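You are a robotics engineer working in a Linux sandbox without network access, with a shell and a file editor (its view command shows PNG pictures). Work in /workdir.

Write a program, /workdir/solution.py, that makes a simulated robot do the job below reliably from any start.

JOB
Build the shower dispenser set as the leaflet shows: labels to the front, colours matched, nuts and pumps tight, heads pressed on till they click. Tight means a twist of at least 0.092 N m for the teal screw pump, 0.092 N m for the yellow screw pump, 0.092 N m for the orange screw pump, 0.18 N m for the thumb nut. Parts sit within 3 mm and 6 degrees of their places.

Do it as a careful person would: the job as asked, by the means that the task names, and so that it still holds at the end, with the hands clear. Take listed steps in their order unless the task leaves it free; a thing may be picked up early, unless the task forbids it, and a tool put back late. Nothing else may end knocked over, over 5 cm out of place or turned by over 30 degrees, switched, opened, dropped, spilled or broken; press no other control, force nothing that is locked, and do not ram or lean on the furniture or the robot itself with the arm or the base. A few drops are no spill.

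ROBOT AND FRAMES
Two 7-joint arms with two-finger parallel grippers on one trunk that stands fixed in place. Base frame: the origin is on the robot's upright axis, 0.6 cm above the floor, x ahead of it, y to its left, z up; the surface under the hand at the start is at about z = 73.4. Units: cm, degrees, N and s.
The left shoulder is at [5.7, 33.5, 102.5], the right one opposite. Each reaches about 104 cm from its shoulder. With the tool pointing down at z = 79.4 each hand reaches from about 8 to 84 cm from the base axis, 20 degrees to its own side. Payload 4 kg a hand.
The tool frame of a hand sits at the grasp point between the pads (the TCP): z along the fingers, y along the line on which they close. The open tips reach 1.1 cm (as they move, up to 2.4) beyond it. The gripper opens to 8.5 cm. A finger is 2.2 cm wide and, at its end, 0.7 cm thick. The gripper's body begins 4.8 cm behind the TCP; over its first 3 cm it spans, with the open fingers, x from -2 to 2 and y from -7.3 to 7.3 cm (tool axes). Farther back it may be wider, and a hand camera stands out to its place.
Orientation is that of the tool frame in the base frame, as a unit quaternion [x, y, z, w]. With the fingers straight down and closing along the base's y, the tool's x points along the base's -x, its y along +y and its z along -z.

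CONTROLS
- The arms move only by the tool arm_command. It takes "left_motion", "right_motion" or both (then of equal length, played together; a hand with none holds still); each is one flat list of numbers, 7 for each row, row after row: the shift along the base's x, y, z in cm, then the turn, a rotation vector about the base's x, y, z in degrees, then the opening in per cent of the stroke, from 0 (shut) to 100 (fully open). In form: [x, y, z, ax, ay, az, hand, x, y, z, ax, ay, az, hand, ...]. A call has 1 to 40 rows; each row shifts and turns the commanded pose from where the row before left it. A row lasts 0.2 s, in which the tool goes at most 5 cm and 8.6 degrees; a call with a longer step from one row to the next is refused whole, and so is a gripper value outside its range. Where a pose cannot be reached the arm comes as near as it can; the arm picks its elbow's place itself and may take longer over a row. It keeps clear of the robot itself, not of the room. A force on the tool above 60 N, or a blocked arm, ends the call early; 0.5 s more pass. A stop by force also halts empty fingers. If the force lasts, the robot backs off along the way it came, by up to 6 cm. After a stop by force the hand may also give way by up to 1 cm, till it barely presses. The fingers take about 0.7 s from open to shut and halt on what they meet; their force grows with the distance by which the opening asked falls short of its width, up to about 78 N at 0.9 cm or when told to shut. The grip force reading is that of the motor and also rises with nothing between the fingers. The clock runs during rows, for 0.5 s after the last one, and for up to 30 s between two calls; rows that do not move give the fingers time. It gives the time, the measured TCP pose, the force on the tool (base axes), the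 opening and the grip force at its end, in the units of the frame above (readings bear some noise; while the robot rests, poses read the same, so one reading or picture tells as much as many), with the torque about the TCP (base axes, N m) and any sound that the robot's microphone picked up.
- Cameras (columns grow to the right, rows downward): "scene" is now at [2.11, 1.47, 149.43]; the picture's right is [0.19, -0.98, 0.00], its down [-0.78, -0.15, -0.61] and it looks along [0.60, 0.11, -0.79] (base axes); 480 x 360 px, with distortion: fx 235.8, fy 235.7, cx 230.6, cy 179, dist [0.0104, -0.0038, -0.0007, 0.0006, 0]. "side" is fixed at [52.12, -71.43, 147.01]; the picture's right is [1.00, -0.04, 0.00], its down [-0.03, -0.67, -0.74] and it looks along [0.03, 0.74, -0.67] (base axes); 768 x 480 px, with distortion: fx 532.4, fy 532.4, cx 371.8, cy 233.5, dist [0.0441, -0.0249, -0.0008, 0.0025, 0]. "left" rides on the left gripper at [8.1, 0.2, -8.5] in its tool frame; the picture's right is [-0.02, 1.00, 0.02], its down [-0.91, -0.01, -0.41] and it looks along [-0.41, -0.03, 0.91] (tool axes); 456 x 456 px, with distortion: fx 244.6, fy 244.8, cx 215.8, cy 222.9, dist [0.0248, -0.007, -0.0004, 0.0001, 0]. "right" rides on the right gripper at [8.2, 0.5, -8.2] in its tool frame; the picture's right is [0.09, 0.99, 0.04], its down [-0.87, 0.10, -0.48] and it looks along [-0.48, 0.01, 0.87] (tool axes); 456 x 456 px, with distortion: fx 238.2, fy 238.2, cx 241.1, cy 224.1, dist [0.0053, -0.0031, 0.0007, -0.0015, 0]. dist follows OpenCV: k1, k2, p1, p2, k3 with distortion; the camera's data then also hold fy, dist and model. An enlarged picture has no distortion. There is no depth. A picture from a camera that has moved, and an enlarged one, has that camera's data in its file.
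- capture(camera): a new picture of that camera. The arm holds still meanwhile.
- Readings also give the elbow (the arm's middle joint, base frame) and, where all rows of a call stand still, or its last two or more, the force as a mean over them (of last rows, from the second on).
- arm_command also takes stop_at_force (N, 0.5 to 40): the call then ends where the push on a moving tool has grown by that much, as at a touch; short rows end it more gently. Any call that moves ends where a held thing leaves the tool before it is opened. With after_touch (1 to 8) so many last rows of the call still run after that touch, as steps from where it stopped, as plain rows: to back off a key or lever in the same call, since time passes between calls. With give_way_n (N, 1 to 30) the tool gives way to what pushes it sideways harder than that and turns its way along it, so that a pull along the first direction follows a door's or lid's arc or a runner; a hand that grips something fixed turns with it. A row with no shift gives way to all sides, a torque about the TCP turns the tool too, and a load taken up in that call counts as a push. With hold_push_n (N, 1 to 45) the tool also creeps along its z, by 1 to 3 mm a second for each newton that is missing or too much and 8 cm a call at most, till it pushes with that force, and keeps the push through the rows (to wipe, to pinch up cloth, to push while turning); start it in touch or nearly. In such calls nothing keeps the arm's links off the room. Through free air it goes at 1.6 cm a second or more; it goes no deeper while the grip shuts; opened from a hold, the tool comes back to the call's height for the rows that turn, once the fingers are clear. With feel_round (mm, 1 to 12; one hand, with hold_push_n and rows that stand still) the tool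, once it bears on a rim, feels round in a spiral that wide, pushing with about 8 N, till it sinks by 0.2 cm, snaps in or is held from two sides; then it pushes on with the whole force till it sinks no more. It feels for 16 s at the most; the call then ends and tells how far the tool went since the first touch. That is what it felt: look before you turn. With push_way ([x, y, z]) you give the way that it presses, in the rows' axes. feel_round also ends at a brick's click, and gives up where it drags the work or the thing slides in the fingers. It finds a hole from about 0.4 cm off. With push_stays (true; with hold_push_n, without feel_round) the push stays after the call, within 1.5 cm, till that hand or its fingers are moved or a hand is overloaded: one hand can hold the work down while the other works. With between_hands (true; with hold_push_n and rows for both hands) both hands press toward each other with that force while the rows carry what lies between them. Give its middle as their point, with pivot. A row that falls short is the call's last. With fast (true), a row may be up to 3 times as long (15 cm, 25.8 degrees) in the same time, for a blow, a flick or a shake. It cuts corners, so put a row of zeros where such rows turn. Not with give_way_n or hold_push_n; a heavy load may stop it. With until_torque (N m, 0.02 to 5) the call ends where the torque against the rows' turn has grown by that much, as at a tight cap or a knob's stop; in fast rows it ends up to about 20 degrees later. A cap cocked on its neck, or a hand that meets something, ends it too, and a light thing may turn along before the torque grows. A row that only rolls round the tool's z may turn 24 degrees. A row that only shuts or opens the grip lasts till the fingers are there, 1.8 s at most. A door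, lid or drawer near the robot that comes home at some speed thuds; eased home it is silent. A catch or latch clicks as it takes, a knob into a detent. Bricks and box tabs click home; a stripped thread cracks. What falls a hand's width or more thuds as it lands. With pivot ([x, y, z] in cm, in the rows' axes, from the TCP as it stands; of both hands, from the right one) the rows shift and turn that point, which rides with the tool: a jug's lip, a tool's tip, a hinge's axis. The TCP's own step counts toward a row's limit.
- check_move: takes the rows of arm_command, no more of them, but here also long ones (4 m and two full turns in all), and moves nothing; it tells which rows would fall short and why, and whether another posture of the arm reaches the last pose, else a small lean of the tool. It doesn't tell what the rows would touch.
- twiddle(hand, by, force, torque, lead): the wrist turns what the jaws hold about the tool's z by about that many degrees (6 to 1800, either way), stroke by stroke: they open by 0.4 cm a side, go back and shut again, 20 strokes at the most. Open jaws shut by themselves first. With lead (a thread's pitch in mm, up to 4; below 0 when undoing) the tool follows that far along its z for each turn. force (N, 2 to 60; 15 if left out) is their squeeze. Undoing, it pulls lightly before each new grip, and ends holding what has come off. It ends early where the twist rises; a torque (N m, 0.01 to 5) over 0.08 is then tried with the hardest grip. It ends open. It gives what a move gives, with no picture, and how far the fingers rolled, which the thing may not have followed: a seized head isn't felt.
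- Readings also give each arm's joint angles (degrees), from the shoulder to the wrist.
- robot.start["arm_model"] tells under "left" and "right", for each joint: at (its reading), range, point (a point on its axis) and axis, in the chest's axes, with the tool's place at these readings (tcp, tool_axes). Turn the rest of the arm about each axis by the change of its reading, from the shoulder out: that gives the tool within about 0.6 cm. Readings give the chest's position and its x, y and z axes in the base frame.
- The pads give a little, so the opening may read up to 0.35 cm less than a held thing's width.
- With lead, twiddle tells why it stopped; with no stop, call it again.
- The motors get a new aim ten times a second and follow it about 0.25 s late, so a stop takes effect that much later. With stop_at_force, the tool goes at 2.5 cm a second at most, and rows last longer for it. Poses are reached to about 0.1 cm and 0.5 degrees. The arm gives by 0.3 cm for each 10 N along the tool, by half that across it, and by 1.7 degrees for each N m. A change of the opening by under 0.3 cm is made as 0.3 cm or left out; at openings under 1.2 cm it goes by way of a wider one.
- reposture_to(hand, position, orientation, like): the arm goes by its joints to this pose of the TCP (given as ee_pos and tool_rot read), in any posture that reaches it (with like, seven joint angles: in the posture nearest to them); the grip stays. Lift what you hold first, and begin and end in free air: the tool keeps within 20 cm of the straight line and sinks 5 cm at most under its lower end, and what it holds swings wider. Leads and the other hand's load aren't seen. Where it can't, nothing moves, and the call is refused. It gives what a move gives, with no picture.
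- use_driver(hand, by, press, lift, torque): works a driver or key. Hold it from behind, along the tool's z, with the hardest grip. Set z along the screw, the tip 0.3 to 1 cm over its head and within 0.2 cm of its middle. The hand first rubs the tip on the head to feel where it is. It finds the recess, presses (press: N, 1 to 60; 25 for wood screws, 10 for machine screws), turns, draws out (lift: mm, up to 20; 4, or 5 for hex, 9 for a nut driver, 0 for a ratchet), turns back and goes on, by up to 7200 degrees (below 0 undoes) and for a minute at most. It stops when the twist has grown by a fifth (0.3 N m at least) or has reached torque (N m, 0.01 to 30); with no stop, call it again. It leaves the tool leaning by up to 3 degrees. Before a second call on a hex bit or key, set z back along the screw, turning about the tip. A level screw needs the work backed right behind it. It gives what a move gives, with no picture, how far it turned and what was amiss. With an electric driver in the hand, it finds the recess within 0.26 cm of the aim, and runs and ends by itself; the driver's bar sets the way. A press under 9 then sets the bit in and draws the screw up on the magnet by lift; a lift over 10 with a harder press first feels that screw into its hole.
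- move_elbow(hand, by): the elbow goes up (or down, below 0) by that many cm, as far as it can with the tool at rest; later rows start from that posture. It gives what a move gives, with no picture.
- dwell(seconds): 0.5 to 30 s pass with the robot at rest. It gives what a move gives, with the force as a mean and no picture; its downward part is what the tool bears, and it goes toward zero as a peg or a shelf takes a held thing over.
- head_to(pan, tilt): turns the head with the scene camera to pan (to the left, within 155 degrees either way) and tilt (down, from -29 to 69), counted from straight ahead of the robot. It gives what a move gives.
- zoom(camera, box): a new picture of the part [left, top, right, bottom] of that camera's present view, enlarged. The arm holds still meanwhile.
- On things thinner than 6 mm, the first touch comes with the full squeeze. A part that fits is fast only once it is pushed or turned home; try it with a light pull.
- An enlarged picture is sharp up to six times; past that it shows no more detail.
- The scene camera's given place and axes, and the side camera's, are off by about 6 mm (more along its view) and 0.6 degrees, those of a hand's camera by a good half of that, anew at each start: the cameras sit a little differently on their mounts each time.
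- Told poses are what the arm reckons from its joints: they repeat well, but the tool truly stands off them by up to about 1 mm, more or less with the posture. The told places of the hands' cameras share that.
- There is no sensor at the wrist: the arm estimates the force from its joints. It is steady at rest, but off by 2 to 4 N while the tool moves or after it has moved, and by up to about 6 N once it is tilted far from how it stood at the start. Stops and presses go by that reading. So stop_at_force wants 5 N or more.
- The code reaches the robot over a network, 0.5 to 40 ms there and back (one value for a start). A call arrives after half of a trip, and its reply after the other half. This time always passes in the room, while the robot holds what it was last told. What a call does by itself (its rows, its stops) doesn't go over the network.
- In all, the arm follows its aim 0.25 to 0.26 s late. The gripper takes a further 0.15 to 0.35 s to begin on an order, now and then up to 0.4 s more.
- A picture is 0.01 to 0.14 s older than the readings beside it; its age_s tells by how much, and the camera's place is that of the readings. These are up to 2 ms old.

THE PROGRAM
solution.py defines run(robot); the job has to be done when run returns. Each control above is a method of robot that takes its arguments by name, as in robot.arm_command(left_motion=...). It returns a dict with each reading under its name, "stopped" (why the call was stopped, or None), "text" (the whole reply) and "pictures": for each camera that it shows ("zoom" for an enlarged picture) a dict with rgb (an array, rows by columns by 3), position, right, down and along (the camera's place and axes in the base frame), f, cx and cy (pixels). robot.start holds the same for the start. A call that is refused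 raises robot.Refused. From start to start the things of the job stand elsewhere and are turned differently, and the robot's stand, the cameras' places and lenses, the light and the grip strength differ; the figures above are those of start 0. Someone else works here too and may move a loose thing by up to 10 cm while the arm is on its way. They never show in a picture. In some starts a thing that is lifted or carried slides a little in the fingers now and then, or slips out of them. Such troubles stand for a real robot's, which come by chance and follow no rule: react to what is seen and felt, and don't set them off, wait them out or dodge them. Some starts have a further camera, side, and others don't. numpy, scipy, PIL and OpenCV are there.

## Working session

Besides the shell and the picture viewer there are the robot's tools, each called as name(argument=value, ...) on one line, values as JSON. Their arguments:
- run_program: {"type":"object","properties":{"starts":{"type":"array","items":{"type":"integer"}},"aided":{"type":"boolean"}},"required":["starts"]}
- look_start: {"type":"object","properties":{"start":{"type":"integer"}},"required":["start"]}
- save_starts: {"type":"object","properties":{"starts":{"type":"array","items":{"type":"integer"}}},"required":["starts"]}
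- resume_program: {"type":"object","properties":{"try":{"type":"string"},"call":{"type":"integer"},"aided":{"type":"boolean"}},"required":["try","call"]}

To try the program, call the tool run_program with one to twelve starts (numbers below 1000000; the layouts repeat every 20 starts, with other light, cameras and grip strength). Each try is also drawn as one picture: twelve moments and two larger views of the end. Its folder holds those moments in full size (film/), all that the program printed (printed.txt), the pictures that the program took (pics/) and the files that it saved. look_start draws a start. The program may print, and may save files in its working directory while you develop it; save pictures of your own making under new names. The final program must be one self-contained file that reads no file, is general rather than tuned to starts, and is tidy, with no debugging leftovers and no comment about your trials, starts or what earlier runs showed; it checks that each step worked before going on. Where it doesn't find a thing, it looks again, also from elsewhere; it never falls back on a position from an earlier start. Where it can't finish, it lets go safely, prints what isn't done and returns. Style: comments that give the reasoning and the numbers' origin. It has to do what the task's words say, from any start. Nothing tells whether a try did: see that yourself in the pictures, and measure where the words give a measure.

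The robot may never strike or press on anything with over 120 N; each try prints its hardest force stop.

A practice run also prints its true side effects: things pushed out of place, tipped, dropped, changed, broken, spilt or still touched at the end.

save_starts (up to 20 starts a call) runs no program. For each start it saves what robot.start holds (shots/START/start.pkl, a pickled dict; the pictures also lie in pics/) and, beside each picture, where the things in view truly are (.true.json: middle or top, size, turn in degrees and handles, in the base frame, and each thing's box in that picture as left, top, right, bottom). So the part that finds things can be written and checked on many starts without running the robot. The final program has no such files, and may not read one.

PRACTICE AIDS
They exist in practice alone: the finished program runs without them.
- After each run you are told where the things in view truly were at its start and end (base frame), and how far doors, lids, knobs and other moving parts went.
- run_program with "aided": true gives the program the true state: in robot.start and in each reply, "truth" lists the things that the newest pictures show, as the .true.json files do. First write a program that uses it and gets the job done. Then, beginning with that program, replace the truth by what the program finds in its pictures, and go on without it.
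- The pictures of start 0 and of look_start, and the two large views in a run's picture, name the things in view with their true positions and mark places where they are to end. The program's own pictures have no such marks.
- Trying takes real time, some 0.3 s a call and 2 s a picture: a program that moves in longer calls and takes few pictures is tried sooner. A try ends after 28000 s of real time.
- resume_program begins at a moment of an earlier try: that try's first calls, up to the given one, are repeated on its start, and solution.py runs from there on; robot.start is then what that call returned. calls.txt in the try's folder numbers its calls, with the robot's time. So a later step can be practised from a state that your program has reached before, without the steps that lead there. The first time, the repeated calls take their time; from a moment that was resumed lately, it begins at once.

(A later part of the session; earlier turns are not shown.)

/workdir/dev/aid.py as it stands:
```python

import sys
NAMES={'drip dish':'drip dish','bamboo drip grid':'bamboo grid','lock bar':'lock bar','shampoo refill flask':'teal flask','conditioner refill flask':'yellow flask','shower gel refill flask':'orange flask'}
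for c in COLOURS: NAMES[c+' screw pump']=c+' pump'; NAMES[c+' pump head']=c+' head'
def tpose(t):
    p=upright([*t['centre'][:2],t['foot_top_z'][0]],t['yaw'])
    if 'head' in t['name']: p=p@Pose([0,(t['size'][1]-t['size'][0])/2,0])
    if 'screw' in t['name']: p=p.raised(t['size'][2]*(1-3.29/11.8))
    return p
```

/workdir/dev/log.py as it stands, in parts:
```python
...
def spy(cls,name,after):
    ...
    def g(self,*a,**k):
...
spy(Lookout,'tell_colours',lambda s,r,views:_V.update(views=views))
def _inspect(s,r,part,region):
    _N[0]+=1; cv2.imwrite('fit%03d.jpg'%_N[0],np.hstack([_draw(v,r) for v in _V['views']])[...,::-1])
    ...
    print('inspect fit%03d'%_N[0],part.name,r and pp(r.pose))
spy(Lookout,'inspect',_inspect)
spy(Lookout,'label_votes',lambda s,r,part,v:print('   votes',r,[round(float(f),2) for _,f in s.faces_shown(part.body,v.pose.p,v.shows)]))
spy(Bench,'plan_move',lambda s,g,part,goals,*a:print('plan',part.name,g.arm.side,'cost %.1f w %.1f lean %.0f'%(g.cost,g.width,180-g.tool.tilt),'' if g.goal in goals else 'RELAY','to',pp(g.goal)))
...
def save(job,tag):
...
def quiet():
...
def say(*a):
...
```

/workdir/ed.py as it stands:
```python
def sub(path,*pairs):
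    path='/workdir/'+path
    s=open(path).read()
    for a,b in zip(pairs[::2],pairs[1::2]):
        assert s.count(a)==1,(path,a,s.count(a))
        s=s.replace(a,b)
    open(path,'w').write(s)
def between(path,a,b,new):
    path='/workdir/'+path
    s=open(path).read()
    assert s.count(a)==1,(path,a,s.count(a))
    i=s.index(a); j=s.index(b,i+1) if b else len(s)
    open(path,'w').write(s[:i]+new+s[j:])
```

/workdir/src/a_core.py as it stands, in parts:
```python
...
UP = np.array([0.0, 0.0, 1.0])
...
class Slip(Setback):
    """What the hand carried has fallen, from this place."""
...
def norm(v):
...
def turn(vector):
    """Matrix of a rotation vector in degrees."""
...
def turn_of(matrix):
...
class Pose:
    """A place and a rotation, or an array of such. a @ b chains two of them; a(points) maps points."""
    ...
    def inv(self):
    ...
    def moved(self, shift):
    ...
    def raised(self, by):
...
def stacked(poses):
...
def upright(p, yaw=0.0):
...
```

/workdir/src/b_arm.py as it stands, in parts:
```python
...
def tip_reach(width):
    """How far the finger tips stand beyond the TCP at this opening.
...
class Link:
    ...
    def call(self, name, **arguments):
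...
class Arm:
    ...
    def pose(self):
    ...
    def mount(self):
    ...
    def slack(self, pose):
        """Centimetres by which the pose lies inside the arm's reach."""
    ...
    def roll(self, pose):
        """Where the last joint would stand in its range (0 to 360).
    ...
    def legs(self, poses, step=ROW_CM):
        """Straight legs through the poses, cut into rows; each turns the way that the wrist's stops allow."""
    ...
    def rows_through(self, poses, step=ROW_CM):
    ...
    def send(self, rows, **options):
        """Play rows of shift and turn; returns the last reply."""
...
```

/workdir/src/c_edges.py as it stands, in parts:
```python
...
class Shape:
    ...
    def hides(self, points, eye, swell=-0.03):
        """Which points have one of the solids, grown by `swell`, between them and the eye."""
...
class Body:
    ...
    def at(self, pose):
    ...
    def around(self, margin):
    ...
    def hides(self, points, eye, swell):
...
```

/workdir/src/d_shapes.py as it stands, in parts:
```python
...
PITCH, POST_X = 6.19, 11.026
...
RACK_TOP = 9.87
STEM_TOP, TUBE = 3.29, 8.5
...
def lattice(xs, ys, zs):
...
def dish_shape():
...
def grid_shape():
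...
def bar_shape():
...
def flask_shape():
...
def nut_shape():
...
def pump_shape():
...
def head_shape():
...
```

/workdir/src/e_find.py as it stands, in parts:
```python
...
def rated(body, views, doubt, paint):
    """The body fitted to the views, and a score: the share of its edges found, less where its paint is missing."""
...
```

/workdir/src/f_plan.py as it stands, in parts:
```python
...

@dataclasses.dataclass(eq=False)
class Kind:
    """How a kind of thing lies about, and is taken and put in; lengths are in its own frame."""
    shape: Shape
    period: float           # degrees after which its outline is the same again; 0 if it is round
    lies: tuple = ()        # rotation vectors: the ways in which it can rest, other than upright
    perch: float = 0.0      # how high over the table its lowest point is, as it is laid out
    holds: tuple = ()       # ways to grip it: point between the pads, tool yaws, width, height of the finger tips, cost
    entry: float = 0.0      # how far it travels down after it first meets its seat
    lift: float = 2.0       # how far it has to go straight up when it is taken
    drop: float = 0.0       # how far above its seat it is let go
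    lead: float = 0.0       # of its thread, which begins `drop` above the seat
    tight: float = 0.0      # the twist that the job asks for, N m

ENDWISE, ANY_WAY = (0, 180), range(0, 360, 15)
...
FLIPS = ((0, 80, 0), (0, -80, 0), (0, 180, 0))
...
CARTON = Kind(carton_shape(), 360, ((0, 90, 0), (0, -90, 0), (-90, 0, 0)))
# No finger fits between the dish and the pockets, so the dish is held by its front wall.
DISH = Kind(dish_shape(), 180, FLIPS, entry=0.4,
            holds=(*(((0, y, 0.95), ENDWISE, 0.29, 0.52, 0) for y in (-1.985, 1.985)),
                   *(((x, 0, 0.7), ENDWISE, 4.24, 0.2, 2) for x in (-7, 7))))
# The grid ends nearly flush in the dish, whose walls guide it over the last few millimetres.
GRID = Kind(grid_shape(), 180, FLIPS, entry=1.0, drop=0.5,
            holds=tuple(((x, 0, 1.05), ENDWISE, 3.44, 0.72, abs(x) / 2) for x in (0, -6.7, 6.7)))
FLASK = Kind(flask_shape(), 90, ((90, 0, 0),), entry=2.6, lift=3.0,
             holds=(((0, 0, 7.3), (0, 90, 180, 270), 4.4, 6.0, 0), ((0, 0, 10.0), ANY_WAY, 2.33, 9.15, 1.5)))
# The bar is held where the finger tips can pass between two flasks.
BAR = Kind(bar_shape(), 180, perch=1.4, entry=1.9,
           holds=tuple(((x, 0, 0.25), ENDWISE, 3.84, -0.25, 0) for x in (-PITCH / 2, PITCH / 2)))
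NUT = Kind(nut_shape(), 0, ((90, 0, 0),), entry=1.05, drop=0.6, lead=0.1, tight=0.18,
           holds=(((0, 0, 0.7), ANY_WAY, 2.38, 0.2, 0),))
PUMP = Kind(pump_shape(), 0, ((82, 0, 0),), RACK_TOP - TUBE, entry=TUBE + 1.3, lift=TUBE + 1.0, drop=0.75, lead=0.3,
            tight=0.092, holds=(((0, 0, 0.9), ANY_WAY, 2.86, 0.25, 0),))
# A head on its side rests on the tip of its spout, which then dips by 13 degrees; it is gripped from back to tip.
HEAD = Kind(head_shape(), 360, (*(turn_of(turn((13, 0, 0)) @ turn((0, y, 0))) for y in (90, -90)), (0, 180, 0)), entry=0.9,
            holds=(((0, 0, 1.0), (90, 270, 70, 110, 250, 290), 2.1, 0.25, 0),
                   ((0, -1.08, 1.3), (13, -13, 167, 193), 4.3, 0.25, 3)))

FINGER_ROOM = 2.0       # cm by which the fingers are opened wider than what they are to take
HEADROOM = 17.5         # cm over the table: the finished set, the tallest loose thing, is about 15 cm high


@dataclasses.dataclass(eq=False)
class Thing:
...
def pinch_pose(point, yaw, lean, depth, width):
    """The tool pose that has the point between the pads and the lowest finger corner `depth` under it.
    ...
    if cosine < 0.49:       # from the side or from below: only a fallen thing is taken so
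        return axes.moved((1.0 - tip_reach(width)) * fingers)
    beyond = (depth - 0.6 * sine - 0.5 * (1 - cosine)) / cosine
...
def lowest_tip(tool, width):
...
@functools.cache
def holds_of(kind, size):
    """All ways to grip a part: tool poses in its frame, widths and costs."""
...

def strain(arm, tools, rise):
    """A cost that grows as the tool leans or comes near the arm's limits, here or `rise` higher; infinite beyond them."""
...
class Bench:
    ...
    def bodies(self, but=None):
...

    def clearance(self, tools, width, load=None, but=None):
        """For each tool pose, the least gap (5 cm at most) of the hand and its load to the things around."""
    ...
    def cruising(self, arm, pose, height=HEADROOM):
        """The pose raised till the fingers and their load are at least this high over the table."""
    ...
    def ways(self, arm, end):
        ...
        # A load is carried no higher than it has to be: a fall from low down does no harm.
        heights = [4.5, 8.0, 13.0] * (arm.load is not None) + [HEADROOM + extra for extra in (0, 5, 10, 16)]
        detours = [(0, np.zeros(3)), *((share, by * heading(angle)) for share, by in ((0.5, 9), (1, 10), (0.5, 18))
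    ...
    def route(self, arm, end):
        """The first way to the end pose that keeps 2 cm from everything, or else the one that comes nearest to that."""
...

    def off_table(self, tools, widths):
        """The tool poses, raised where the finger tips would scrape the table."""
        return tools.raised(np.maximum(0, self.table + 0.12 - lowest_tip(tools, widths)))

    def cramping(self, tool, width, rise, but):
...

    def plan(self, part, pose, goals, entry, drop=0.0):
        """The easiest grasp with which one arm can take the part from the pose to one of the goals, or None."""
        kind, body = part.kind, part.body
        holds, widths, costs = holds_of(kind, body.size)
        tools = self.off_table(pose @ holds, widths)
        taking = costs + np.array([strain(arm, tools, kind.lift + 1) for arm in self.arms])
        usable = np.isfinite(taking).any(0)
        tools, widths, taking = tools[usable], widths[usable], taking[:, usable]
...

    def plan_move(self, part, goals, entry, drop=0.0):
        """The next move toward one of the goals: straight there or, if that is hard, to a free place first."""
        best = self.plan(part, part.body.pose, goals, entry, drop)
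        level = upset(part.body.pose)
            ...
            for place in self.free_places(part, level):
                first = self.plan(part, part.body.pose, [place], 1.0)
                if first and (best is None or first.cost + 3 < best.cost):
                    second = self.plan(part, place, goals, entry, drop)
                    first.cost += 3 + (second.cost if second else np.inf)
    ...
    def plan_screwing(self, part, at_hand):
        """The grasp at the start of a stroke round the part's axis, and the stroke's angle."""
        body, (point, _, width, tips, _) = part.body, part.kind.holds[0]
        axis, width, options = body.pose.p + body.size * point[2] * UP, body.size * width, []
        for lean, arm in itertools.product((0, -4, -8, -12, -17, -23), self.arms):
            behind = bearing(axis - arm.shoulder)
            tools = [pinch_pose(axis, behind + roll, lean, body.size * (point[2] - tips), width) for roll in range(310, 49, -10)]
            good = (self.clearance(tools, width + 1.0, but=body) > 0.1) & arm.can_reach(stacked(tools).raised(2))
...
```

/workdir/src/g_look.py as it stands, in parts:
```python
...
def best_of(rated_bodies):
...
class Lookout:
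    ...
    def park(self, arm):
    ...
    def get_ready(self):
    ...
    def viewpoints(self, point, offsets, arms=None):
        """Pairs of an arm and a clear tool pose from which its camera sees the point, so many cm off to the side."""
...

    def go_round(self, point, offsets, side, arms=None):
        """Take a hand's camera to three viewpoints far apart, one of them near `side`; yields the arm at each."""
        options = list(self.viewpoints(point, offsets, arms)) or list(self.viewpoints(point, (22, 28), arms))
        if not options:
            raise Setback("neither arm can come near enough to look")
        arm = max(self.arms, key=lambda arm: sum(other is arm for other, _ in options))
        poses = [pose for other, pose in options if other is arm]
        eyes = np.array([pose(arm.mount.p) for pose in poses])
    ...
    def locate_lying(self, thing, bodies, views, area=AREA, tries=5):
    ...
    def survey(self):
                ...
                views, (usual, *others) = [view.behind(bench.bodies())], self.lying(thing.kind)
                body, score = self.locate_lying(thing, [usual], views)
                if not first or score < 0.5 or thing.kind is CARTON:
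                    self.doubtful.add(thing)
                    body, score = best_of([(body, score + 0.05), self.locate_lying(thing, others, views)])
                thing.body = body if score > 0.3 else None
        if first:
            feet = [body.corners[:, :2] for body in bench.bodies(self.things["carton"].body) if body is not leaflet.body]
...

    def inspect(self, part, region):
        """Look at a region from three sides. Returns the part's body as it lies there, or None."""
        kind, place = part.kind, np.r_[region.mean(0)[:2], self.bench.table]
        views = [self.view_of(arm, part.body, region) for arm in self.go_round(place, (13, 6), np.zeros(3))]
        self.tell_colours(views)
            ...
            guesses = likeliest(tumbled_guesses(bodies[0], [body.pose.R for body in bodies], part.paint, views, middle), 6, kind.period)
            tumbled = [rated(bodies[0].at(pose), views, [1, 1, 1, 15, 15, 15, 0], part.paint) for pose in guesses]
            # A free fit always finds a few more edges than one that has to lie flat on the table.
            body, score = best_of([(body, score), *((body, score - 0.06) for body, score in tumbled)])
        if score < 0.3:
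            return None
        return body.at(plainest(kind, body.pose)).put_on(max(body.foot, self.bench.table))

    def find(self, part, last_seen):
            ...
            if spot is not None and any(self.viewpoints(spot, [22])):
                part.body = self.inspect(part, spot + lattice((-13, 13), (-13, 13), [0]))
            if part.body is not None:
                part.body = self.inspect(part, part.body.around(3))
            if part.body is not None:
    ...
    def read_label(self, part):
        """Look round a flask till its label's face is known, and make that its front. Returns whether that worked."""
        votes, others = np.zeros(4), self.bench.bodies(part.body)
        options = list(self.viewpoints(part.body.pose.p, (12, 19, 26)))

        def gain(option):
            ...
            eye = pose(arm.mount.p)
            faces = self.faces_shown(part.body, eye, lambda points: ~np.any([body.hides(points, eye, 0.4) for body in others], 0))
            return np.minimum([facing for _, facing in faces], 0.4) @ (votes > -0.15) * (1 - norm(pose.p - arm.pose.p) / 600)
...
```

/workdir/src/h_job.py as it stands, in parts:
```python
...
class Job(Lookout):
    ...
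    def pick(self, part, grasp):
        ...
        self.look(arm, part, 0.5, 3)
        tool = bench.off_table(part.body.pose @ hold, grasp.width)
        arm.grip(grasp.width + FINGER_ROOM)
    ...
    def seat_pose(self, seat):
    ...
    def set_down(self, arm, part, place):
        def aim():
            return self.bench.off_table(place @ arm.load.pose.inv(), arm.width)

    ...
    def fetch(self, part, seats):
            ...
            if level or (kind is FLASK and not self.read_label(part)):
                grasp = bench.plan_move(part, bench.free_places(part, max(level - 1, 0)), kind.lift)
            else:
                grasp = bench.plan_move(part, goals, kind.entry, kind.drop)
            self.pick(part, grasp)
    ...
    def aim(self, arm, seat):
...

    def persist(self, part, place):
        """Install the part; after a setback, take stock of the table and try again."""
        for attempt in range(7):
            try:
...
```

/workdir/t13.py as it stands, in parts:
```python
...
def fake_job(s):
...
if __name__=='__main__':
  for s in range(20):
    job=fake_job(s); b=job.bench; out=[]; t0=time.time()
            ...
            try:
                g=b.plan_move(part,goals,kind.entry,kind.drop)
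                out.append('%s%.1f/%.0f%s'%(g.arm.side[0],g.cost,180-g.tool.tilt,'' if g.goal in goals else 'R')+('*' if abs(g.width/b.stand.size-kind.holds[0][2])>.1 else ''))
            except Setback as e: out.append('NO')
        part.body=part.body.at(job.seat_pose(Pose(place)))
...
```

```bash
cd /workdir && cat > /tmp/e2.py <<'EOF'
import sys; sys.path.insert(0,'/workdir')
from ed import *
sub('src/f_plan.py',
'''@dataclasses.dataclass(eq=False)
class Kind:''','''@dataclasses.dataclass
class Hold:
    """A way to grip a part, from any side round the line on which the fingers close."""
    point: tuple            # between the pads
    yaws: tuple             # of the tool; at 0 the fingers close along the part's y. None: they close along its z
    width: float
    depth: float = 0.6      # how far the finger tips go past the point, coming from the part's top
    cost: float = 0.0


@dataclasses.dataclass(eq=False)
class Kind:''',
'''    holds: tuple = ()       # ways to grip it: point between the pads, tool yaws, width, height of the finger tips, cost
''','''    holds: tuple = ()
    makeshifts: tuple = ()  # further holds, only good for moving it about the table
''')
between('src/f_plan.py','# No finger fits between the dish','FINGER_ROOM =',
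'''# No finger fits between the dish and the pockets, so the dish is held by its front wall.
DISH = Kind(dish_shape(), 180, FLIPS, entry=0.4,
            holds=(*(Hold((0, y, 0.95), ENDWISE, 0.29, 0.43) for y in (-1.985, 1.985)),
                   *(Hold((x, 0, 0.7), ENDWISE, 4.24, 0.5, 2) for x in (-7, 7))))
# The grid ends nearly flush in the dish, whose walls guide it over the last few millimetres.
GRID = Kind(grid_shape(), 180, FLIPS, entry=1.0, drop=0.5,
            holds=tuple(Hold((x, 0, 1.05), ENDWISE, 3.44, 0.33, abs(x) / 2) for x in (0, -6.7, 6.7)))
FLASK = Kind(flask_shape(), 90, ((90, 0, 0),), entry=2.6, lift=3.0,
             holds=(Hold((0, 0, 7.3), (0, 90, 180, 270), 4.4, 1.3), Hold((0, 0, 10.0), ANY_WAY, 2.33, 0.85, 1.5)),
             makeshifts=(Hold((0, 0, 3.5), (0, 90, 180, 270), 4.4, cost=2),))
# The bar is held where the finger tips can pass between two flasks.
BAR = Kind(bar_shape(), 180, perch=1.4, entry=1.9,
           holds=tuple(Hold((x, 0, 0.25), ENDWISE, 3.84, 0.5) for x in (-PITCH / 2, PITCH / 2)),
           makeshifts=tuple(Hold((x, 0, 0.25), ENDWISE, 3.84, 0.5, 2) for x in (-9, 0, 9)))
NUT = Kind(nut_shape(), 0, ((90, 0, 0),), entry=1.05, drop=0.6, lead=0.1, tight=0.18,
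           holds=(Hold((0, 0, 0.7), ANY_WAY, 2.38, 0.5),), makeshifts=(Hold((0, 0, 0.58), None, 1.16, cost=1),))
PUMP = Kind(pump_shape(), 0, ((82, 0, 0),), RACK_TOP - TUBE, entry=TUBE + 1.3, lift=TUBE + 1.0, drop=0.75, lead=0.3,
            tight=0.092, holds=(Hold((0, 0, 0.9), ANY_WAY, 2.86, 0.65),),
            makeshifts=(Hold((0, 0, -2), ANY_WAY, 0.44, cost=3), Hold((0, 0, -6), ANY_WAY, 0.44, cost=5)))
# A head on its side rests on the tip of its spout, which then dips by 13 degrees; it is righted gripped from back to tip.
HEAD = Kind(head_shape(), 360, (*(turn_of(turn((13, 0, 0)) @ turn((0, y, 0))) for y in (90, -90)), (0, 180, 0)), entry=0.9,
            holds=(Hold((0, 0, 1.0), (90, 270, 70, 110, 250, 290), 2.1, 0.75),),
            makeshifts=(Hold((0, -1.08, 1.3), (13, -13, 167, 193), 4.3, 1.05, 1), Hold((0, 0, 0.92), None, 1.83, cost=1),
                        Hold((0, -2.6, 1.37), None, 0.49, cost=2), Hold((0, -2.6, 1.37), (90, 270), 0.66, cost=2)))

''')
sub('src/f_plan.py','''        return axes.moved((1.0 - tip_reach(width)) * fingers)''','''        return axes.moved((0.7 - tip_reach(width)) * fingers)''')
between('src/f_plan.py','def holds_of(','def strain(',
'''def holds_of(kind, size, makeshifts):
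    """All ways to grip a part: tool poses in its frame, widths and costs."""
    ways = [(Pose(size * np.array(hold.point), turn((0 if hold.yaws else 90, 0, 0)))
             @ pinch_pose((0, 0, 0), yaw, lean, size * hold.depth, size * hold.width), size * hold.width, hold.cost)
            for hold in kind.holds + kind.makeshifts * makeshifts for yaw in hold.yaws or ENDWISE
            for lean in np.arange(-180, 180, 7.5)]
    tools, widths, costs = zip(*ways)
    return stacked(tools), np.array(widths), np.array(costs)


''')
sub('src/f_plan.py',
'''    def off_table(self, tools, widths):
        """The tool poses, raised where the finger tips would scrape the table."""
        return tools.raised(np.maximum(0, self.table + 0.12 - lowest_tip(tools, widths)))
''','''    def off_floor(self, tools, widths, body):
        """The tool poses, raised where the finger tips would scrape what the body lies on. The bar's rest is open."""
        floor = self.table if body.shape is BAR.shape else max(self.table, body.foot)
        return tools.raised(np.maximum(0, floor + 0.12 - lowest_tip(tools, widths)))
''',
'''    def plan(self, part, pose, goals, entry, drop=0.0):
        """The easiest grasp with which one arm can take the part from the pose to one of the goals, or None."""
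        kind, body = part.kind, part.body
        holds, widths, costs = holds_of(kind, body.size)
        tools = self.off_table(pose @ holds, widths)
        taking = costs + np.array([strain(arm, tools, kind.lift + 1) for arm in self.arms])
''','''    def plan(self, part, pose, goals, seated):
        """The easiest grasp with which one arm can take the part from the pose to one of the goals, or None."""
        kind, body = part.kind, part.body
        entry, drop = (kind.entry, kind.drop) if seated else (2.0, 0.0)
        holds, widths, costs = holds_of(kind, body.size, not seated)
        tools = self.off_floor(pose @ holds, widths, body.at(pose))
        taking = costs + np.array([strain(arm, tools, kind.lift + 1) for arm in self.arms])
''',
'''    def plan_move(self, part, goals, entry, drop=0.0):''','''    def plan_move(self, part, goals, seated):''',
'''        best = self.plan(part, part.body.pose, goals, entry, drop)''','''        best = self.plan(part, part.body.pose, goals, seated)''',
'''[place], 1.0)''','''[place], False)''',
'''self.plan(part, place, goals, entry, drop)''','''self.plan(part, place, goals, seated)''')
sub('src/h_job.py','''bench.off_table(part.body.pose @ hold, grasp.width)''','''bench.off_floor(part.body.pose @ hold, grasp.width, part.body)''',
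'''self.bench.off_table(place @ arm.load.pose.inv(), arm.width)''','''self.bench.off_floor(place @ arm.load.pose.inv(), arm.width, arm.load.at(place))''',
'''max(level - 1, 0)), kind.lift)''','''max(level - 1, 0)), False)''',
'''bench.plan_move(part, goals, kind.entry, kind.drop)''','''bench.plan_move(part, goals, True)''')
sub('src/g_look.py',
'''    def go_round(self, point, offsets, side, arms=None):
        """Take a hand's camera to three viewpoints far apart, one of them near `side`; yields the arm at each."""
''','''    def go_round(self, point, offsets, side, arms=None, body=None):
        """Take a hand's camera to three viewpoints far apart, one of them near `side`; yields the arm at each.

        If a body is given, nothing else is to hide it from there.
        """
''',
'''        arm = max(self.arms, key=lambda arm: sum(other is arm for other, _ in options))
''','''        if body is not None:
            seen = [self.bench.in_sight(body(body.shape.core), pose(arm.mount.p), body).mean() for arm, pose in options]
            options = [option for option, share in zip(options, seen) if share >= 0.8 * max(seen)]
        arm = max(self.arms, key=lambda arm: sum(other is arm for other, _ in options))
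''',
'''        votes, others = np.zeros(4), self.bench.bodies(part.body)
        options = list(self.viewpoints(part.body.pose.p, (12, 19, 26)))
''','''        votes, options = np.zeros(4), list(self.viewpoints(part.body.pose.p, (12, 19, 26)))
''',
'''lambda points: ~np.any([body.hides(points, eye, 0.4) for body in others], 0))''','''lambda points: self.bench.in_sight(points, eye, part.body))''',
'''                body, score = self.locate_lying(thing, [usual], views)
''','''                body, score = self.locate_lying(thing, [usual], views)
                least = 0.2 if thing in self.doubtful else 0.3
''',
'''                thing.body = body if score > 0.3 else None
''','''                thing.body = body if score > least else None
''',
'''    def inspect(self, part, region):
        """Look at a region from three sides. Returns the part's body as it lies there, or None."""
''','''    def inspect(self, part, region, least):
        """Look at a region from three sides. Returns the part's body as it lies there, or None if it scores too low."""
''',
'''self.go_round(place, (13, 6), np.zeros(3))]''','''self.go_round(place, (16, 11, 6), np.zeros(3), body=part.body)]''',
'''            tumbled = [rated(bodies[0].at(pose), views, [1, 1, 1, 15, 15, 15, 0], part.paint) for pose in guesses]
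''','''            tumbled = [rated(bodies[0].at(pose), views, [1, 1, 1, 15, 15, 15, 0], part.paint) for pose in guesses]
            if tumbled:
                tumbled.append(rated(best_of(tumbled)[0], views, [0.2, 0.2, 0.2, 20, 20, 20, 0], part.paint))
''',
'''        if score < 0.3:
            return None
        return body.at(plainest''','''        if score < least:
            return None
        return body.at(plainest''',
'''spot + lattice((-13, 13), (-13, 13), [0]))''','''spot + lattice((-13, 13), (-13, 13), [0]), 0.18)''',
'''self.inspect(part, part.body.around(3))''','''self.inspect(part, part.body.around(3), 0.33)''')
sub('src/f_plan.py','''    def clearance(self, tools''','''    def in_sight(self, points, eye, but):
        return ~np.any([body.hides(points, eye, 0.3) for body in self.bodies(but)], 0)

    def clearance(self, tools''')
sub('t13.py','b.plan_move(part,goals,kind.entry,kind.drop)','b.plan_move(part,goals,True)')
EOF
python /tmp/e2.py && cat > dev/x4.py <<'EOF'
HIGH=HIGH_FLAG
def run(robot):
    quiet(); job=Job(robot); t0=time.time(); pickle.dump(dict(robot.start),open('start.pkl','wb'))
    rng=np.random.default_rng(int(abs(robot.start['left_ee_pos'][0]*100+robot.start['pictures']['scene']['f']*1000)))
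    dropped=set(); ins=Job.insert; res=[]
    def insert(self,arm,part,seat):
        if part.name in dropped: return ins(self,arm,part,seat)
        dropped.add(part.name)
        end=self.aim(arm,seat.raised(part.kind.entry+1.5))
        for o in self.arms:
            if o is not arm: self.park(o)
        way=[self.bench.cruising(arm,arm.pose),self.bench.cruising(arm,end)] if HIGH else self.bench.route(arm,end)
        rows=arm.rows_through(way,2.0)+[np.zeros(6)]*3; k=int(rng.uniform(0.3 if HIGH else 0.05,1)*(len(rows)-4))
        if k>30: arm.send(rows[:k-5]); rows=rows[k-5:]; k=5
        op=min(100,(arm.width+1.5)/8.5*100)
        self.link.call('arm_command',**{arm.side+'_motion':[float(x) for i,r in enumerate(rows[:k+3]) for x in (*r,op if i>=k else 0)]})
        print('DROP',part.name,arm.pose.p-[0,0,self.bench.table],'from end',norm((end.p-arm.pose.p)[:2]))
        arm.load=None; arm.opening=op*.085
        raise Slip('dropped',arm.pose.p)
    Job.insert=insert
    try:
        job.get_ready(); save(job,'ready'); bad=[]
        for name,place in job.steps():
            c=name.split()[0]
            if (c+' flask' in bad) or (c+' pump' in bad) or ('nut' in name and 'lock bar' in bad) or (name=='bamboo grid' and bad): continue
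            n=len(_SB)
            try: job.persist(job.things[name],place,4)
            except Setback:
                bad.append(name); job.clear_hands(job.things[name])
            res+=[x for x in _SB[n:] if 'dropped' not in x]
        for a in job.arms: job.park(a)
        say('END bad',bad,res,'%.0fs'%(time.time()-t0))
    except Exception as e:
        print(traceback.format_exc()); say('FAILED',repr(e),_SB)
EOF
python - <<'EOF'
import sys; sys.path.insert(0,'/workdir')
from ed import *
sub('src/h_job.py','def persist(self, part, place):','def persist(self, part, place, attempts=7):','for attempt in range(7):','for attempt in range(attempts):')
sub('dev/log.py',"spy(Lookout,'inspect',_inspect)","spy(Lookout,'inspect',_inspect)\nspy(Bench,'route',lambda s,r,arm,end:arm.load and print('   route',[tuple(int(x) for x in p.p-[0,0,s.table]) for p in [arm.pose]+r]))","def _inspect(s,r,part,region):","def _inspect(s,r,part,region,least):")
EOF
sed -i 's/HIGH_FLAG/False/' dev/x4.py; ./mk x4; time python t13.py
```

```text
Traceback (most recent call last):
  File "/workdir/t13.py", line 32, in <module>
    out.append('%s%.1f/%.0f%s'%(g.arm.side[0],g.cost,180-g.tool.tilt,'' if g.goal in goals else 'R')+('*' if abs(g.width/b.stand.size-kind.holds[0][2])>.1 else ''))
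                                                                                                                                      ~~~~~~~~~~~~~^^^
TypeError: 'Hold' object is not subscriptable

real	0m0.312s
user	0m0.479s
sys	0m0.037s
```

```bash
cd /workdir && python - <<'EOF'
import sys; sys.path.insert(0,'/workdir')
from ed import *
sub('src/f_plan.py','''        body, (point, _, width, tips, _) = part.body, part.kind.holds[0]
        axis, width, options = body.pose.p + body.size * point[2] * UP, body.size * width, []
''','''        body, hold = part.body, part.kind.holds[0]
        axis, width, options = body(hold.point), body.size * hold.width, []
''','''body.size * (point[2] - tips), width)''','''body.size * hold.depth, width)''')
sub('t13.py','kind.holds[0][2]','kind.holds[0].width',
"""            except Setback as e: out.append('NO')""",
"""                arm=g.arm; st=g.tool.raised(kind.lift); n=job.link.now
                n[arm.side+'_ee_pos']=st.p; n[arm.side+'_tool_rot']=Rotation.from_matrix(st.R).as_quat(); n[arm.side+'_grip_width']=g.width
                n[arm.side+'_joint angles']=[0]*6+[(180-arm.roll(st))*arm.sign]
                arm.load=part.body.at(g.tool.inv()@part.body.pose)
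                w=b.route(arm,g.goal.raised(kind.entry+1.5)@arm.load.pose.inv())
                out[-1]+='h%.0f%s'%(w[0](arm.load.corners)[:,2].min()-b.table,'+'*(len(w)-1)); arm.load=None
            except Setback as e: out.append('NO')""")
EOF
./mk x4; time python t13.py
```

```text
0 l0.0h13++ r2.3/8h4++ l0.0h13++ l0.0h13++ l0.4h13++ l0.5h14+++ l0.0h8+ l1.8/8h8+(160,4) r2.8/15h13 r2.8/15h13 l3.6/23h13 l0.2h4++ l1.6h4++ l2.7/15h4+ 7s
1 l0.0h18++ l0.8h4++ l1.0h13++ l0.0h13+++ l0.0h13++ l0.0h18++ l0.0h8+ l0.0h4+ r0.3h12+ r0.3h12+ r0.4h13 r1.8h8+ l0.2h4++ l0.2h4++ 7s
2 l0.0h13+++ l0.5h8+++ l0.3h18++ l0.1h13++ l0.0h13+++ l0.0h5++ l0.0h4++ l0.0h4++ r0.2h12+ r0.2h12+ r0.2h12+ r0.4h4++ l1.3h4++ r0.9h8++ 7s
3 l0.0h4++ l0.5h4++ l1.0h13++ l0.0h13++ l1.8/8h13+++ l0.0h18++ r0.0h4+ r0.0h4++ r0.2h12+ r0.2h13 r0.2h13 r0.2h4+ r0.2h4+ r0.9h4++ 5s
4 l0.0h18++ l0.5h8+++ l0.5h18++ l1.5*h18++ l0.3h18++ l0.0h18++ l1.8/8h8+(140,8) l0.0h4+ r3.0/15h13 r2.3/8h13 r1.1h13 l3.6/23h8+ l1.1h4++ l2.3/8h8+ 7s
5 l0.0h13+++ l0.5h8++ l0.0h8+++ l4.3/30h8+++ l0.0h13++ l0.0h14+++ r0.0h4+ r0.0h4+ r0.4h12+ r0.2h12+ r0.4h12+ r0.9h4+ l0.6h4++ r0.9h4++ 7s
6 l0.0h8++ l0.5h4++ l0.0h13+++ l0.2h13++ l0.0h13+++ l0.0h18++ l0.0h4++ l0.0h8+ r0.7h12+ r0.2h13 r0.2h12+ r0.3h4++ r0.8h8++ r0.5h4++ 7s
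7 l0.0h4+++ l0.5h8++ l0.3h13++ l0.0h18++ l0.2h8+++ l0.0h14++ l4.8/37h5++ l3.4/23h4+ r5.0/37h12+ r4.6/30h12+ r4.2/30h12+ r4.9/30h4+ l0.2h4+ l0.6h4+ 5s
8 l0.0h4+++ r0.5h13++ l0.2h13++ l0.0h8+++ l0.0h13++ l0.0h14+++ l0.0h4+ l0.0h4++ r0.2h12+ r0.5h13 l0.6h13 l0.2h4+ l0.2h8+ l0.2h4++ 6s
9 l0.0h4+++ l0.5h4++ r0.3h8+++ l0.3h18++ l0.5h13+++ l0.0h14++ r0.2h4++ r0.0h8+ r0.4h12+ r0.3h13+ r0.3h12+ r2.1/8h4+ r0.2h4+ r0.2h4++ 6s
10 l0.0h4++ l0.5h13+++ l3.0/8 NO l0.0h13++ l0.0h13++ l0.0h14++ l0.0h4++ l0.0h4+ r0.2h13 r0.2h13 r0.2h13 l0.5h8+ r0.8h4+ r0.4h8+ 7s
11 l0.0h4+++ l2.0h4++ l0.0h13+++ l0.0h13++ l0.0h13+++ l0.0h14+++ l0.0h4++ r0.0h4+ l2.1/8h12+ r0.6h12+ r0.2h13 l0.9h4++ r4.0/8h8++ l0.2h8+ 7s
12 l0.0h4++ l0.5h4++ l0.0h13++ l0.0h13++ r0.0h13++ l0.0h5++ l0.0h4++ r0.1h8+ r3.0/15h12+ r2.4/8h12+ r1.9/8h12+ l0.2h4+ r2.1/8h4++ l0.4h4+ 4s
13 l0.0h18++ l0.5h4++ l0.0h18++ l0.0h18++ l0.0h18++ l0.0h18++ l0.0h4++ l0.0h4+ r0.6h12+ r0.3h13 r0.3h13 l0.2h4++ r0.2h4++ l0.2h4++ 7s
14 l0.0h4++ l0.5h4++ l0.0h18++ l0.0h18++ l0.0h18++ l0.0h18++ l0.0h4++ l0.0h8+ r0.3h12+ r0.3h13 r0.3h13 l0.2h4++ l0.9h4++ l2.0h4++ 7s
15 r0.0h4++ l0.5h4++ l0.2h13++ l0.3h13++ l2.8/15h8+++ l0.0h18++ l0.0h8+ l0.0h4+ l2.0/8h12+ l2.7/15h12+ r2.3/8h12+ l0.2h4+ l0.2h8+ l0.6h8+ 6s
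16 l0.0h8+++ l0.5h4++ l0.0h13++ l0.0h13++ l0.0h8+++ l0.0h14++ r0.0h4+ r0.4h4+ r0.2h13 r0.2h13 r0.5h13 l0.2h4++ l0.2h8+ r0.6h8+ 5s
17 l0.0h18++ l0.5h4++ l1.4h18++ l0.0h18++ l0.0h18++ l0.0h18++ l2.5/15h8+(120,17) l0.0h4+ r2.5/8h13 r2.0/8h13 r0.5h13 l2.0/8h4++ r0.2h4+ r0.2h4++ 6s
18 l0.0h8++ l0.5h4++ l0.0h13++ l0.0h13++ l0.0h13+++ l0.0h18++ l0.0h4+ l0.0h4+ l3.1/15h13 r4.3/30h13 l3.8/22h13 l0.2h4+ l2.1/8h4+ l0.2h8+ 5s
19 l0.0h8+++ l2.3/8h13+++ l0.0h13++ l0.0h13++ l0.0h13+++ l0.0h18++ l0.0h4++ l0.0h4++ r0.3h12+ r2.1/8h12+ l2.7/15h12+ r0.2h8+ r0.7h4++ l0.2h4++ 7s
real	2m5.333s
user	2m4.233s
sys	0m1.276s
```

```bash
cd /workdir && sed -i 's/\[4.5, 8.0, 13.0\]/[4.5, 9.0, 14.3]/' src/f_plan.py && cat > t16.py <<'EOF'
exec(open('t13.py').read().split("if __name__")[0])
job=fake_job(10); b=job.bench
for name,place in job.steps()[2:3]:
    part=job.things[name]; kind=part.kind
    goals=[job.seat_pose(upright(place,0))]
    g=b.plan_move(part,goals,True)
    arm=g.arm; st=g.tool.raised(kind.lift); n=job.link.now
    n[arm.side+'_ee_pos']=st.p; n[arm.side+'_tool_rot']=Rotation.from_matrix(st.R).as_quat(); n[arm.side+'_grip_width']=g.width
    n[arm.side+'_joint angles']=[0]*6+[(180-arm.roll(st))*arm.sign]
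    arm.load=part.body.at(g.tool.inv()@part.body.pose)
    print(part.body.pose.p,[x.pose.p for x in b.bodies()][:4])
    end=g.goal.raised(kind.entry+1.5)@arm.load.pose.inv()
    for k,way in enumerate(b.ways(arm,end)):
        if len(way)<=3:
            path=stacked([p for leg in arm.legs(way,2.) for p in leg]); print(way[0].p,b.clearance(path,arm.width,arm.load).round(1),arm.slack(path).min())
EOF
python t16.py | head -30
```

```text
[76.1 20.9 73.3] [array([45.1, -1.3, 73.3]), array([76.1, 20.9, 73.3]), array([58.4, 12.4, 73.3]), array([50.5, 48.5, 73.3])]
[76.105 20.957 85.941] [-0.9 -0.9 -0.9 -2.  -1.7 -0.7  0.8  2.4  4.1  4.3  2.6  1.  -0.4 -1.3 -1.4 -1.4 -1.8 -0.7  1.   2.8  3.1  2.3  1.8  1.7  1.7  1.8  1.7  1.5] 0.0508545364277353
[76.105 20.957 85.941] [-0.9 -0.9 -0.9 -1.7 -1.9 -1.5 -0.5  0.   0.6  1.4  2.2  3.1  4.   5.   5.   5.   3.3  1.9  0.5 -0.8 -1.4 -0.7  1.   2.7  2.4  1.9  1.7  1.8  1.7  1.7  1.5] 0.0508545364277353
[76.105 20.957 85.941] [-0.9 -0.9 -0.9 -1.5 -2.1 -2.1 -1.8 -1.  -0.2  0.7  1.7  2.8  3.9  4.8  4.6  4.6  2.7  0.8 -0.9 -1.5 -1.5 -2.2 -0.1  2.1  4.   2.9  2.   1.7  1.8  1.7  1.5] 0.0508545364277353
[76.105 20.957 85.941] [-0.9 -0.9 -0.9 -1.8 -1.4 -0.8  0.4  1.7  3.   4.4  5.   5.   4.2  4.   4.1  4.1  2.4  0.8  0.6  0.7  1.1  1.6  3.1  3.9  3.5  2.4  1.8  1.8  1.8  1.5] 0.0508545364277353
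[76.105 20.957 85.941] [-0.9 -0.9 -0.9 -2.  -1.   0.7  2.5  4.3  5.   3.5  2.   1.6  2.   1.9  2.7  2.7  2.7  2.8  3.1  3.2  3.6  4.4  3.9  2.8  2.   1.7  1.8  1.7  1.5] 0.0508545364277353
[76.105 20.957 85.941] [-0.9 -0.9 -0.9 -2.1 -1.2  0.4  2.1  4.   3.9  2.1  0.2 -1.6 -1.6 -2.1 -0.9  1.1  2.8  2.8  3.4  3.9  4.5  3.6  2.8  2.2  1.8  1.7  1.7  1.8  1.7  1.7  1.5] 0.0508545364277353
[76.105 20.957 85.941] [-0.9 -0.9 -0.9 -2.1 -1.1  0.5  2.3  4.3  4.7  3.5  2.4  2.1  2.2  2.3  3.1  2.2  2.2  1.4  1.5  1.1  1.4  1.4  1.5  1.5  1.5  1.6  1.6  1.7  1.8  1.5] 0.0508545364277353
[76.105 20.957 85.941] [-0.9 -0.9 -0.9 -2.  -1.4  0.1  1.3  2.4  3.7  5.   5.   5.   4.6  4.6  4.8  4.8  3.8  2.7  2.1  2.3  2.2  1.8  1.7  1.7  1.7  1.7  1.7  1.7  1.5] 0.0508545364277353
[76.105 20.957 85.941] [-0.9 -0.9 -0.9 -2.2 -1.2  0.1  1.9  3.7  3.7  2.   0.3 -0.9 -1.9 -1.3 -1.1 -0.3  1.4  2.4  2.4  2.1  1.9  1.8  1.6  1.6  1.5  1.5  1.6  1.6  1.6  1.7  1.8  1.5] 0.0508545364277353
[76.105 20.957 85.941] [-0.9 -0.9 -0.9 -1.9 -2.1 -1.4 -0.4  0.9  2.3  3.4  4.4  4.4  3.3  2.1  1.1  0.5 -0.3 -0.9 -1.1 -1.1 -0.4  0.3  1.4  2.4  1.9  1.7  1.8  1.8  1.8  1.8  1.8  1.8  1.8
  1.8  1.5] 0.0508545364277353
[76.105 20.957 85.941] [-0.9 -0.9 -0.9 -1.7 -2.1 -1.6 -0.7  0.4  1.7  3.   4.4  4.1  2.8  1.6  0.4 -0.6 -1.5 -1.4 -2.  -1.7 -1.9 -1.2  0.3  1.7  3.   3.8  4.2  4.6  4.6  3.4  2.3  1.8  1.8
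  1.8  1.5] 0.0508545364277353
[76.105 20.957 85.941] [-0.9 -0.9 -0.9 -1.9 -2.  -0.9  0.3  1.6  3.   4.5  4.2  2.8  1.5  0.3 -0.1 -0.7 -0.9 -0.1  1.   1.9  2.7  3.2  3.4  3.9  4.7  5.   5.   4.3  4.3  4.1  2.8  1.9  1.7
  1.5  1.5] 0.0508545364277353
[76.105 20.957 85.941] [-0.9 -0.9 -0.9 -2.1 -1.5 -0.1  1.4  3.   4.8  3.6  1.9  0.3 -0.7 -0.7 -1.2 -0.4  1.4  2.5  3.2  3.6  4.6  5.   4.6  3.9  3.6  3.6  3.3  3.   3.   1.6  0.7  0.1 -0.9
  0.2  1.5] 0.0508545364277353
[76.105 20.957 85.941] [-0.9 -0.9 -0.9 -2.2 -1.4  0.2  2.1  4.1  3.8  1.8 -0.2 -1.8 -1.7 -1.7 -0.8  0.3  2.1  4.1  3.6  2.6  1.9  1.7  1.3 -0.2 -0.1 -0.   0.5  2.4  2.4  0.7 -0.9  0.2 -0.6
  0.1  1.5] 0.0508545364277353
[76.105 20.957 85.941] [-0.9 -0.9 -0.9 -2.2 -1.2  0.2  2.   4.   3.6  1.9  0.3 -1.2 -2.2 -1.4 -1.2  0.1  2.   2.5  1.8  1.5  1.5  1.5  1.5  1.6  1.6  2.   2.5  3.5  4.1  4.1  3.5  2.6  1.7
  0.8  0.9  1.5] 0.0508545364277353
[76.105 20.957 85.941] [-0.9 -0.9 -0.9 -2.  -1.5 -0.   1.8  3.7  4.3  2.8  1.4  0.1 -0.3 -0.3  0.2  1.3  2.7  1.9  1.4  1.5  1.5  1.5  1.5  1.7  2.2  3.   3.9  3.9  3.9  4.   2.8  1.9  1.8
  1.8  1.5] 0.0508545364277353
[76.105 20.957 85.941] [-0.9 -0.9 -0.9 -2.1 -1.9 -0.6  0.8  2.4  3.9  4.9  3.7  2.6  1.7  0.8  0.7  0.7  0.8  1.4  2.4  1.8  0.7  0.9  0.2  1.   1.6  1.7  1.7  2.   2.   1.8  1.8  1.8  1.8
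  1.8  1.5] 0.0508545364277353
[75.112 21.077 90.441] [-0.9 -1.2 -1.3 -0.9 -0.4 -0.4 -1.2 -0.1  1.   2.   3.4  4.9  4.2  2.7  1.3  0.2 -0.7 -0.3 -0.8 -0.9  0.6  2.   3.5  5.   5.   5.   5.   5.   5.   3.5  2.2  2.2  2.2
  1.5] 0.005952859238760766
[76.105 20.957 85.941] [-0.9 -0.9 -0.9 -1.4 -1.9 -2.2 -1.9 -1.4 -0.8 -0.   0.9  1.8  2.8  3.7  4.2  4.2  4.8  5.   5.   5.   4.6  3.3  2.2  1.1  0.4  0.1  1.   2.6  2.   1.8  1.7  1.8  1.7
  1.7  1.5] -2.5432280276005486
```

```bash
cd /workdir && sed -i 's/arm.load=part.body.at(g.tool.inv()@part.body.pose)/arm.load=part.body.at(g.tool.inv()@part.body.pose); keep=part.body; part.body=None/; s/; arm.load=None$/; arm.load=None; part.body=keep/' t13.py && sed -i 's/for s in range(20)/for s in range(0,20,3)/' t13.py && python t13.py; ./mk x4
```

```text
0 l0.0h14++ r2.3/8h4++ l0.0h9++ l0.0h14++ l0.4h4++ l0.5h15++ l0.0h4++ l1.8/8h4++(160,4) r2.8/15h13 r2.8/15h13 l3.6/23h13 l0.2h4++ l1.6h4++ l2.7/15h4+ 3s
3 l0.0h4++ l0.5h4++ l1.0h14++ l0.0h14++ l1.8/8h14++ l0.0h15++ r0.0h4+ r0.0h4++ r0.2h12+ r0.2h12+ r0.2h12+ r0.2h4+ r0.2h4+ r0.9h4++ 3s
6 l0.0h4+++ l0.5h4++ l0.0h14++ l0.2h9+++ l0.0h14++ l0.0h15++ l0.0h4++ l0.0h4++ r0.7h12+ r0.2h12+ r0.2h12+ r0.3h4++ r0.8h4++ r0.5h4++ 4s
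9 l0.0h4+++ l0.5h4++ r0.3h9++ l0.3h18++ l0.5h18++ l0.0h15++ r0.2h4++ r0.0h4++ r0.4h12+ r0.3h13+ r0.3h12+ r2.1/8h4+ r0.2h4+ r0.2h4++ 4s
12 l0.0h4++ l0.5h4++ l0.0h4++ l0.0h14++ r0.0h4++ l0.0h5++ l0.0h4++ r0.1h4++ r3.0/15h12+ r2.4/8h12+ r1.9/8h12+ l0.2h4+ r2.1/8h4++ l0.4h4+ 2s
15 r0.0h4++ l0.5h4++ l0.2h14++ l0.3h9+++ l2.8/15h14++ l0.0h15++ l0.0h4++ l0.0h4+ l2.0/8h12+ l2.7/15h12+ r2.3/8h12+ l0.2h4+ l0.2h4++ l0.6h4++ 3s
18 l0.0h4+++ l0.5h4++ l0.0h9++ l0.0h9++ l0.0h18++ l0.0h15++ l0.0h4+ l0.0h4+ l3.1/15h13 r4.3/30h12+ l3.8/22h12+ l0.2h4+ l2.1/8h4+ l0.2h4++ 2s
```

run_program(starts=[43,48])

```text
start 43: the program ran to its end; ended at 3901 s after 1792 calls; force stops 0; side effects: none; picture: runs/023_start43/film.png
truly, at the start (base frame, cm): dispenser stand middle [57.5, -5.4, 80.5], turned -64.0 degrees; shampoo refill flask middle [59.4, 19.7, 80.2], turned 67.0 degrees; conditioner refill flask middle [65.9, 17.5, 80.2], turned -103.0 degrees; shower gel refill flask middle [64.2, 33.7, 80.2], turned 73.0 degrees; lock bar middle [50.8, 23.1, 76.3], turned -94.0 degrees; drip dish middle [39.9, 15.4, 75.4], turned 112.0 degrees; bamboo drip grid middle [41.2, -8.3, 75.4], turned 71.0 degrees; thumb nut middle [37.9, -29.9, 75.3], turned -43.0 degrees; thumb nut middle [49.8, -23.6, 75.3], turned -108.0 degrees; teal screw pump middle [62.1, -36.9, 82.0], turned -172.0 degrees; yellow screw pump middle [60.4, -42.8, 82.0], turned 95.0 degrees; orange screw pump middle [63.9, -30.9, 82.0], turned -81.0 degrees; teal pump head middle [39.9, -39.7, 75.7], turned -167.0 degrees; yellow pump head middle [49.0, -42.9, 75.7], turned -38.0 degrees; orange pump head middle [44.8, -21.4, 75.7], turned 84.0 degrees; lock bar rest middle [50.8, 23.1,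 75.4], turned -94.0 degrees
truly, at the end (base frame, cm): dispenser stand middle [57.6, -5.7, 80.5], turned -65.0 degrees; shampoo refill flask middle [57.6, 1.2, 81.2], turned -65.0 degrees; conditioner refill flask middle [60.1, -4.5, 81.2], turned -65.0 degrees; shower gel refill flask middle [62.8, -10.1, 81.2], turned -67.0 degrees; lock bar middle [60.2, -4.6, 85.0], turned 115.0 degrees; drip dish middle [54.9, -6.9, 76.4], turned 115.0 degrees; bamboo drip grid middle [54.9, -6.8, 76.8], turned 115.0 degrees; thumb nut middle [64.9, -14.5, 85.8], turned 27.0 degrees; thumb nut middle [49.9, 3.8, 76.3], turned 158.0 degrees; teal screw pump middle [57.6, 1.2, 82.7], turned 23.0 degrees; yellow screw pump middle [60.1, -4.5, 82.7], turned -15.0 degrees; orange screw pump middle [62.8, -10.1, 82.7], turned -46.0 degrees; teal pump head middle [56.6, 0.7, 88.7], turned -65.0 degrees; yellow pump head middle [59.1, -5.0, 88.7], turned -64.0 degrees; orange pump head middle [48.5, 20.7, 75.6], turned 59.0 degrees; pump rack middle [61.8, -37.7, 79.7], turned -107.0 degrees
END bad ['first thumb nut', 'orange head'] ['drip dish: the fingers did not close on it squarely', 'yellow flask: the fingers did not close on it squarely', 'orange flask: a finger met something on the way down', 'first thumb nut: it is nowhere to be seen', 'first thumb nut: it is nowhere to be seen', 'first thumb nut: neither arm can take it there', 'yellow head: the fingers did not close on it squarely', 'orange head: it slipped out of the fingers', 'orange head: the left arm fell short of its aim', 'orange head: the left arm fell short of its aim'] 4344s

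start 48: the program ran to its end; ended at 2179 s after 1058 calls; force stops 0; side effects: disp yellow pump was dropped, not set down; picture: runs/023_start48/film.png
truly, at the start (base frame, cm): dispenser stand middle [50.5, 12.8, 80.7], turned 16.0 degrees; shampoo refill flask middle [50.4, 32.1, 80.3], turned -121.0 degrees; conditioner refill flask middle [62.7, 41.1, 80.3], turned 14.0 degrees; shower gel refill flask middle [62.5, 26.8, 80.3], turned -34.0 degrees; lock bar middle [38.5, 37.2, 76.6], turned 78.0 degrees; drip dish middle [31.2, 2.3, 75.7], turned -99.0 degrees; bamboo drip grid middle [29.0, 21.4, 75.7], turned -93.0 degrees; thumb nut middle [40.5, -13.5, 75.6], turned -49.0 degrees; thumb nut middle [41.2, -1.3, 75.6], turned -61.0 degrees; teal screw pump middle [63.0, -20.4, 82.2], turned -123.0 degrees; yellow screw pump middle [59.6, -15.3, 82.2], turned -142.0 degrees; orange screw pump middle [56.3, -10.2, 82.2], turned 72.0 degrees; teal pump head middle [44.6, -22.2, 75.9], turned -74.0 degrees; yellow pump head middle [42.2, -7.6, 75.9], turned -62.0 degrees; orange pump head middle [33.4, -13.9, 75.9], turned -76.0 degrees; pump rack middle [59.6, -15.3, 79.9], turned -57.0 degrees
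truly, at the end (base frame, cm): dispenser stand middle [50.5, 12.9, 80.7], turned 13.0 degrees; shampoo refill flask middle [44.0, 14.2, 81.3], turned 12.0 degrees; conditioner refill flask middle [49.9, 15.6, 81.3], turned 13.0 degrees; shower gel refill flask middle [55.9, 17.0, 81.3], turned 11.0 degrees; lock bar middle [50.0, 15.6, 85.1], turned -167.0 degrees; drip dish middle [51.2, 10.1, 76.6], turned 13.0 degrees; bamboo drip grid middle [51.2, 10.2, 77.0], turned -167.0 degrees; thumb nut middle [40.5, -13.5, 75.6], turned -49.0 degrees; thumb nut middle [41.2, -1.3, 75.6], turned -61.0 degrees; teal screw pump middle [44.0, 14.2, 82.8], turned 168.0 degrees; yellow screw pump middle [63.9, -15.3, 76.4], turned 56.0 degrees; orange screw pump middle [55.9, 17.0, 82.8], turned 104.0 degrees; teal pump head middle [44.2, 13.2, 88.7], turned 13.0 degrees; yellow pump head middle [41.3, -7.6, 75.9], turned -60.0 degrees; orange pump head middle [42.2, 24.2, 75.9], turned 152.0 degrees; lock bar rest middle [38.2, 37.6, 75.7], turned -88.0 degrees
FAILED Setback('the right arm fell short of its aim') ['drip dish: it is no longer where it was', 'drip dish: dropped', 'bamboo grid: dropped', 'teal flask: dropped', 'yellow flask: dropped', 'orange flask: dropped', 'lock bar: dropped', 'lock bar: it slipped out of the fingers', 'lock bar: it slipped out of the fingers', 'lock bar: neither arm can come near enough to look', 'teal pump: dropped', 'yellow pump: dropped', 'yellow pump: neither arm can take it there', 'yellow pump: neither arm can take it there', 'yellow pump: neither arm can take it there', 'orange pump: dropped', 'teal head: dropped', 'orange head: dropped', 'orange head: the right arm fell short of its aim']
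```

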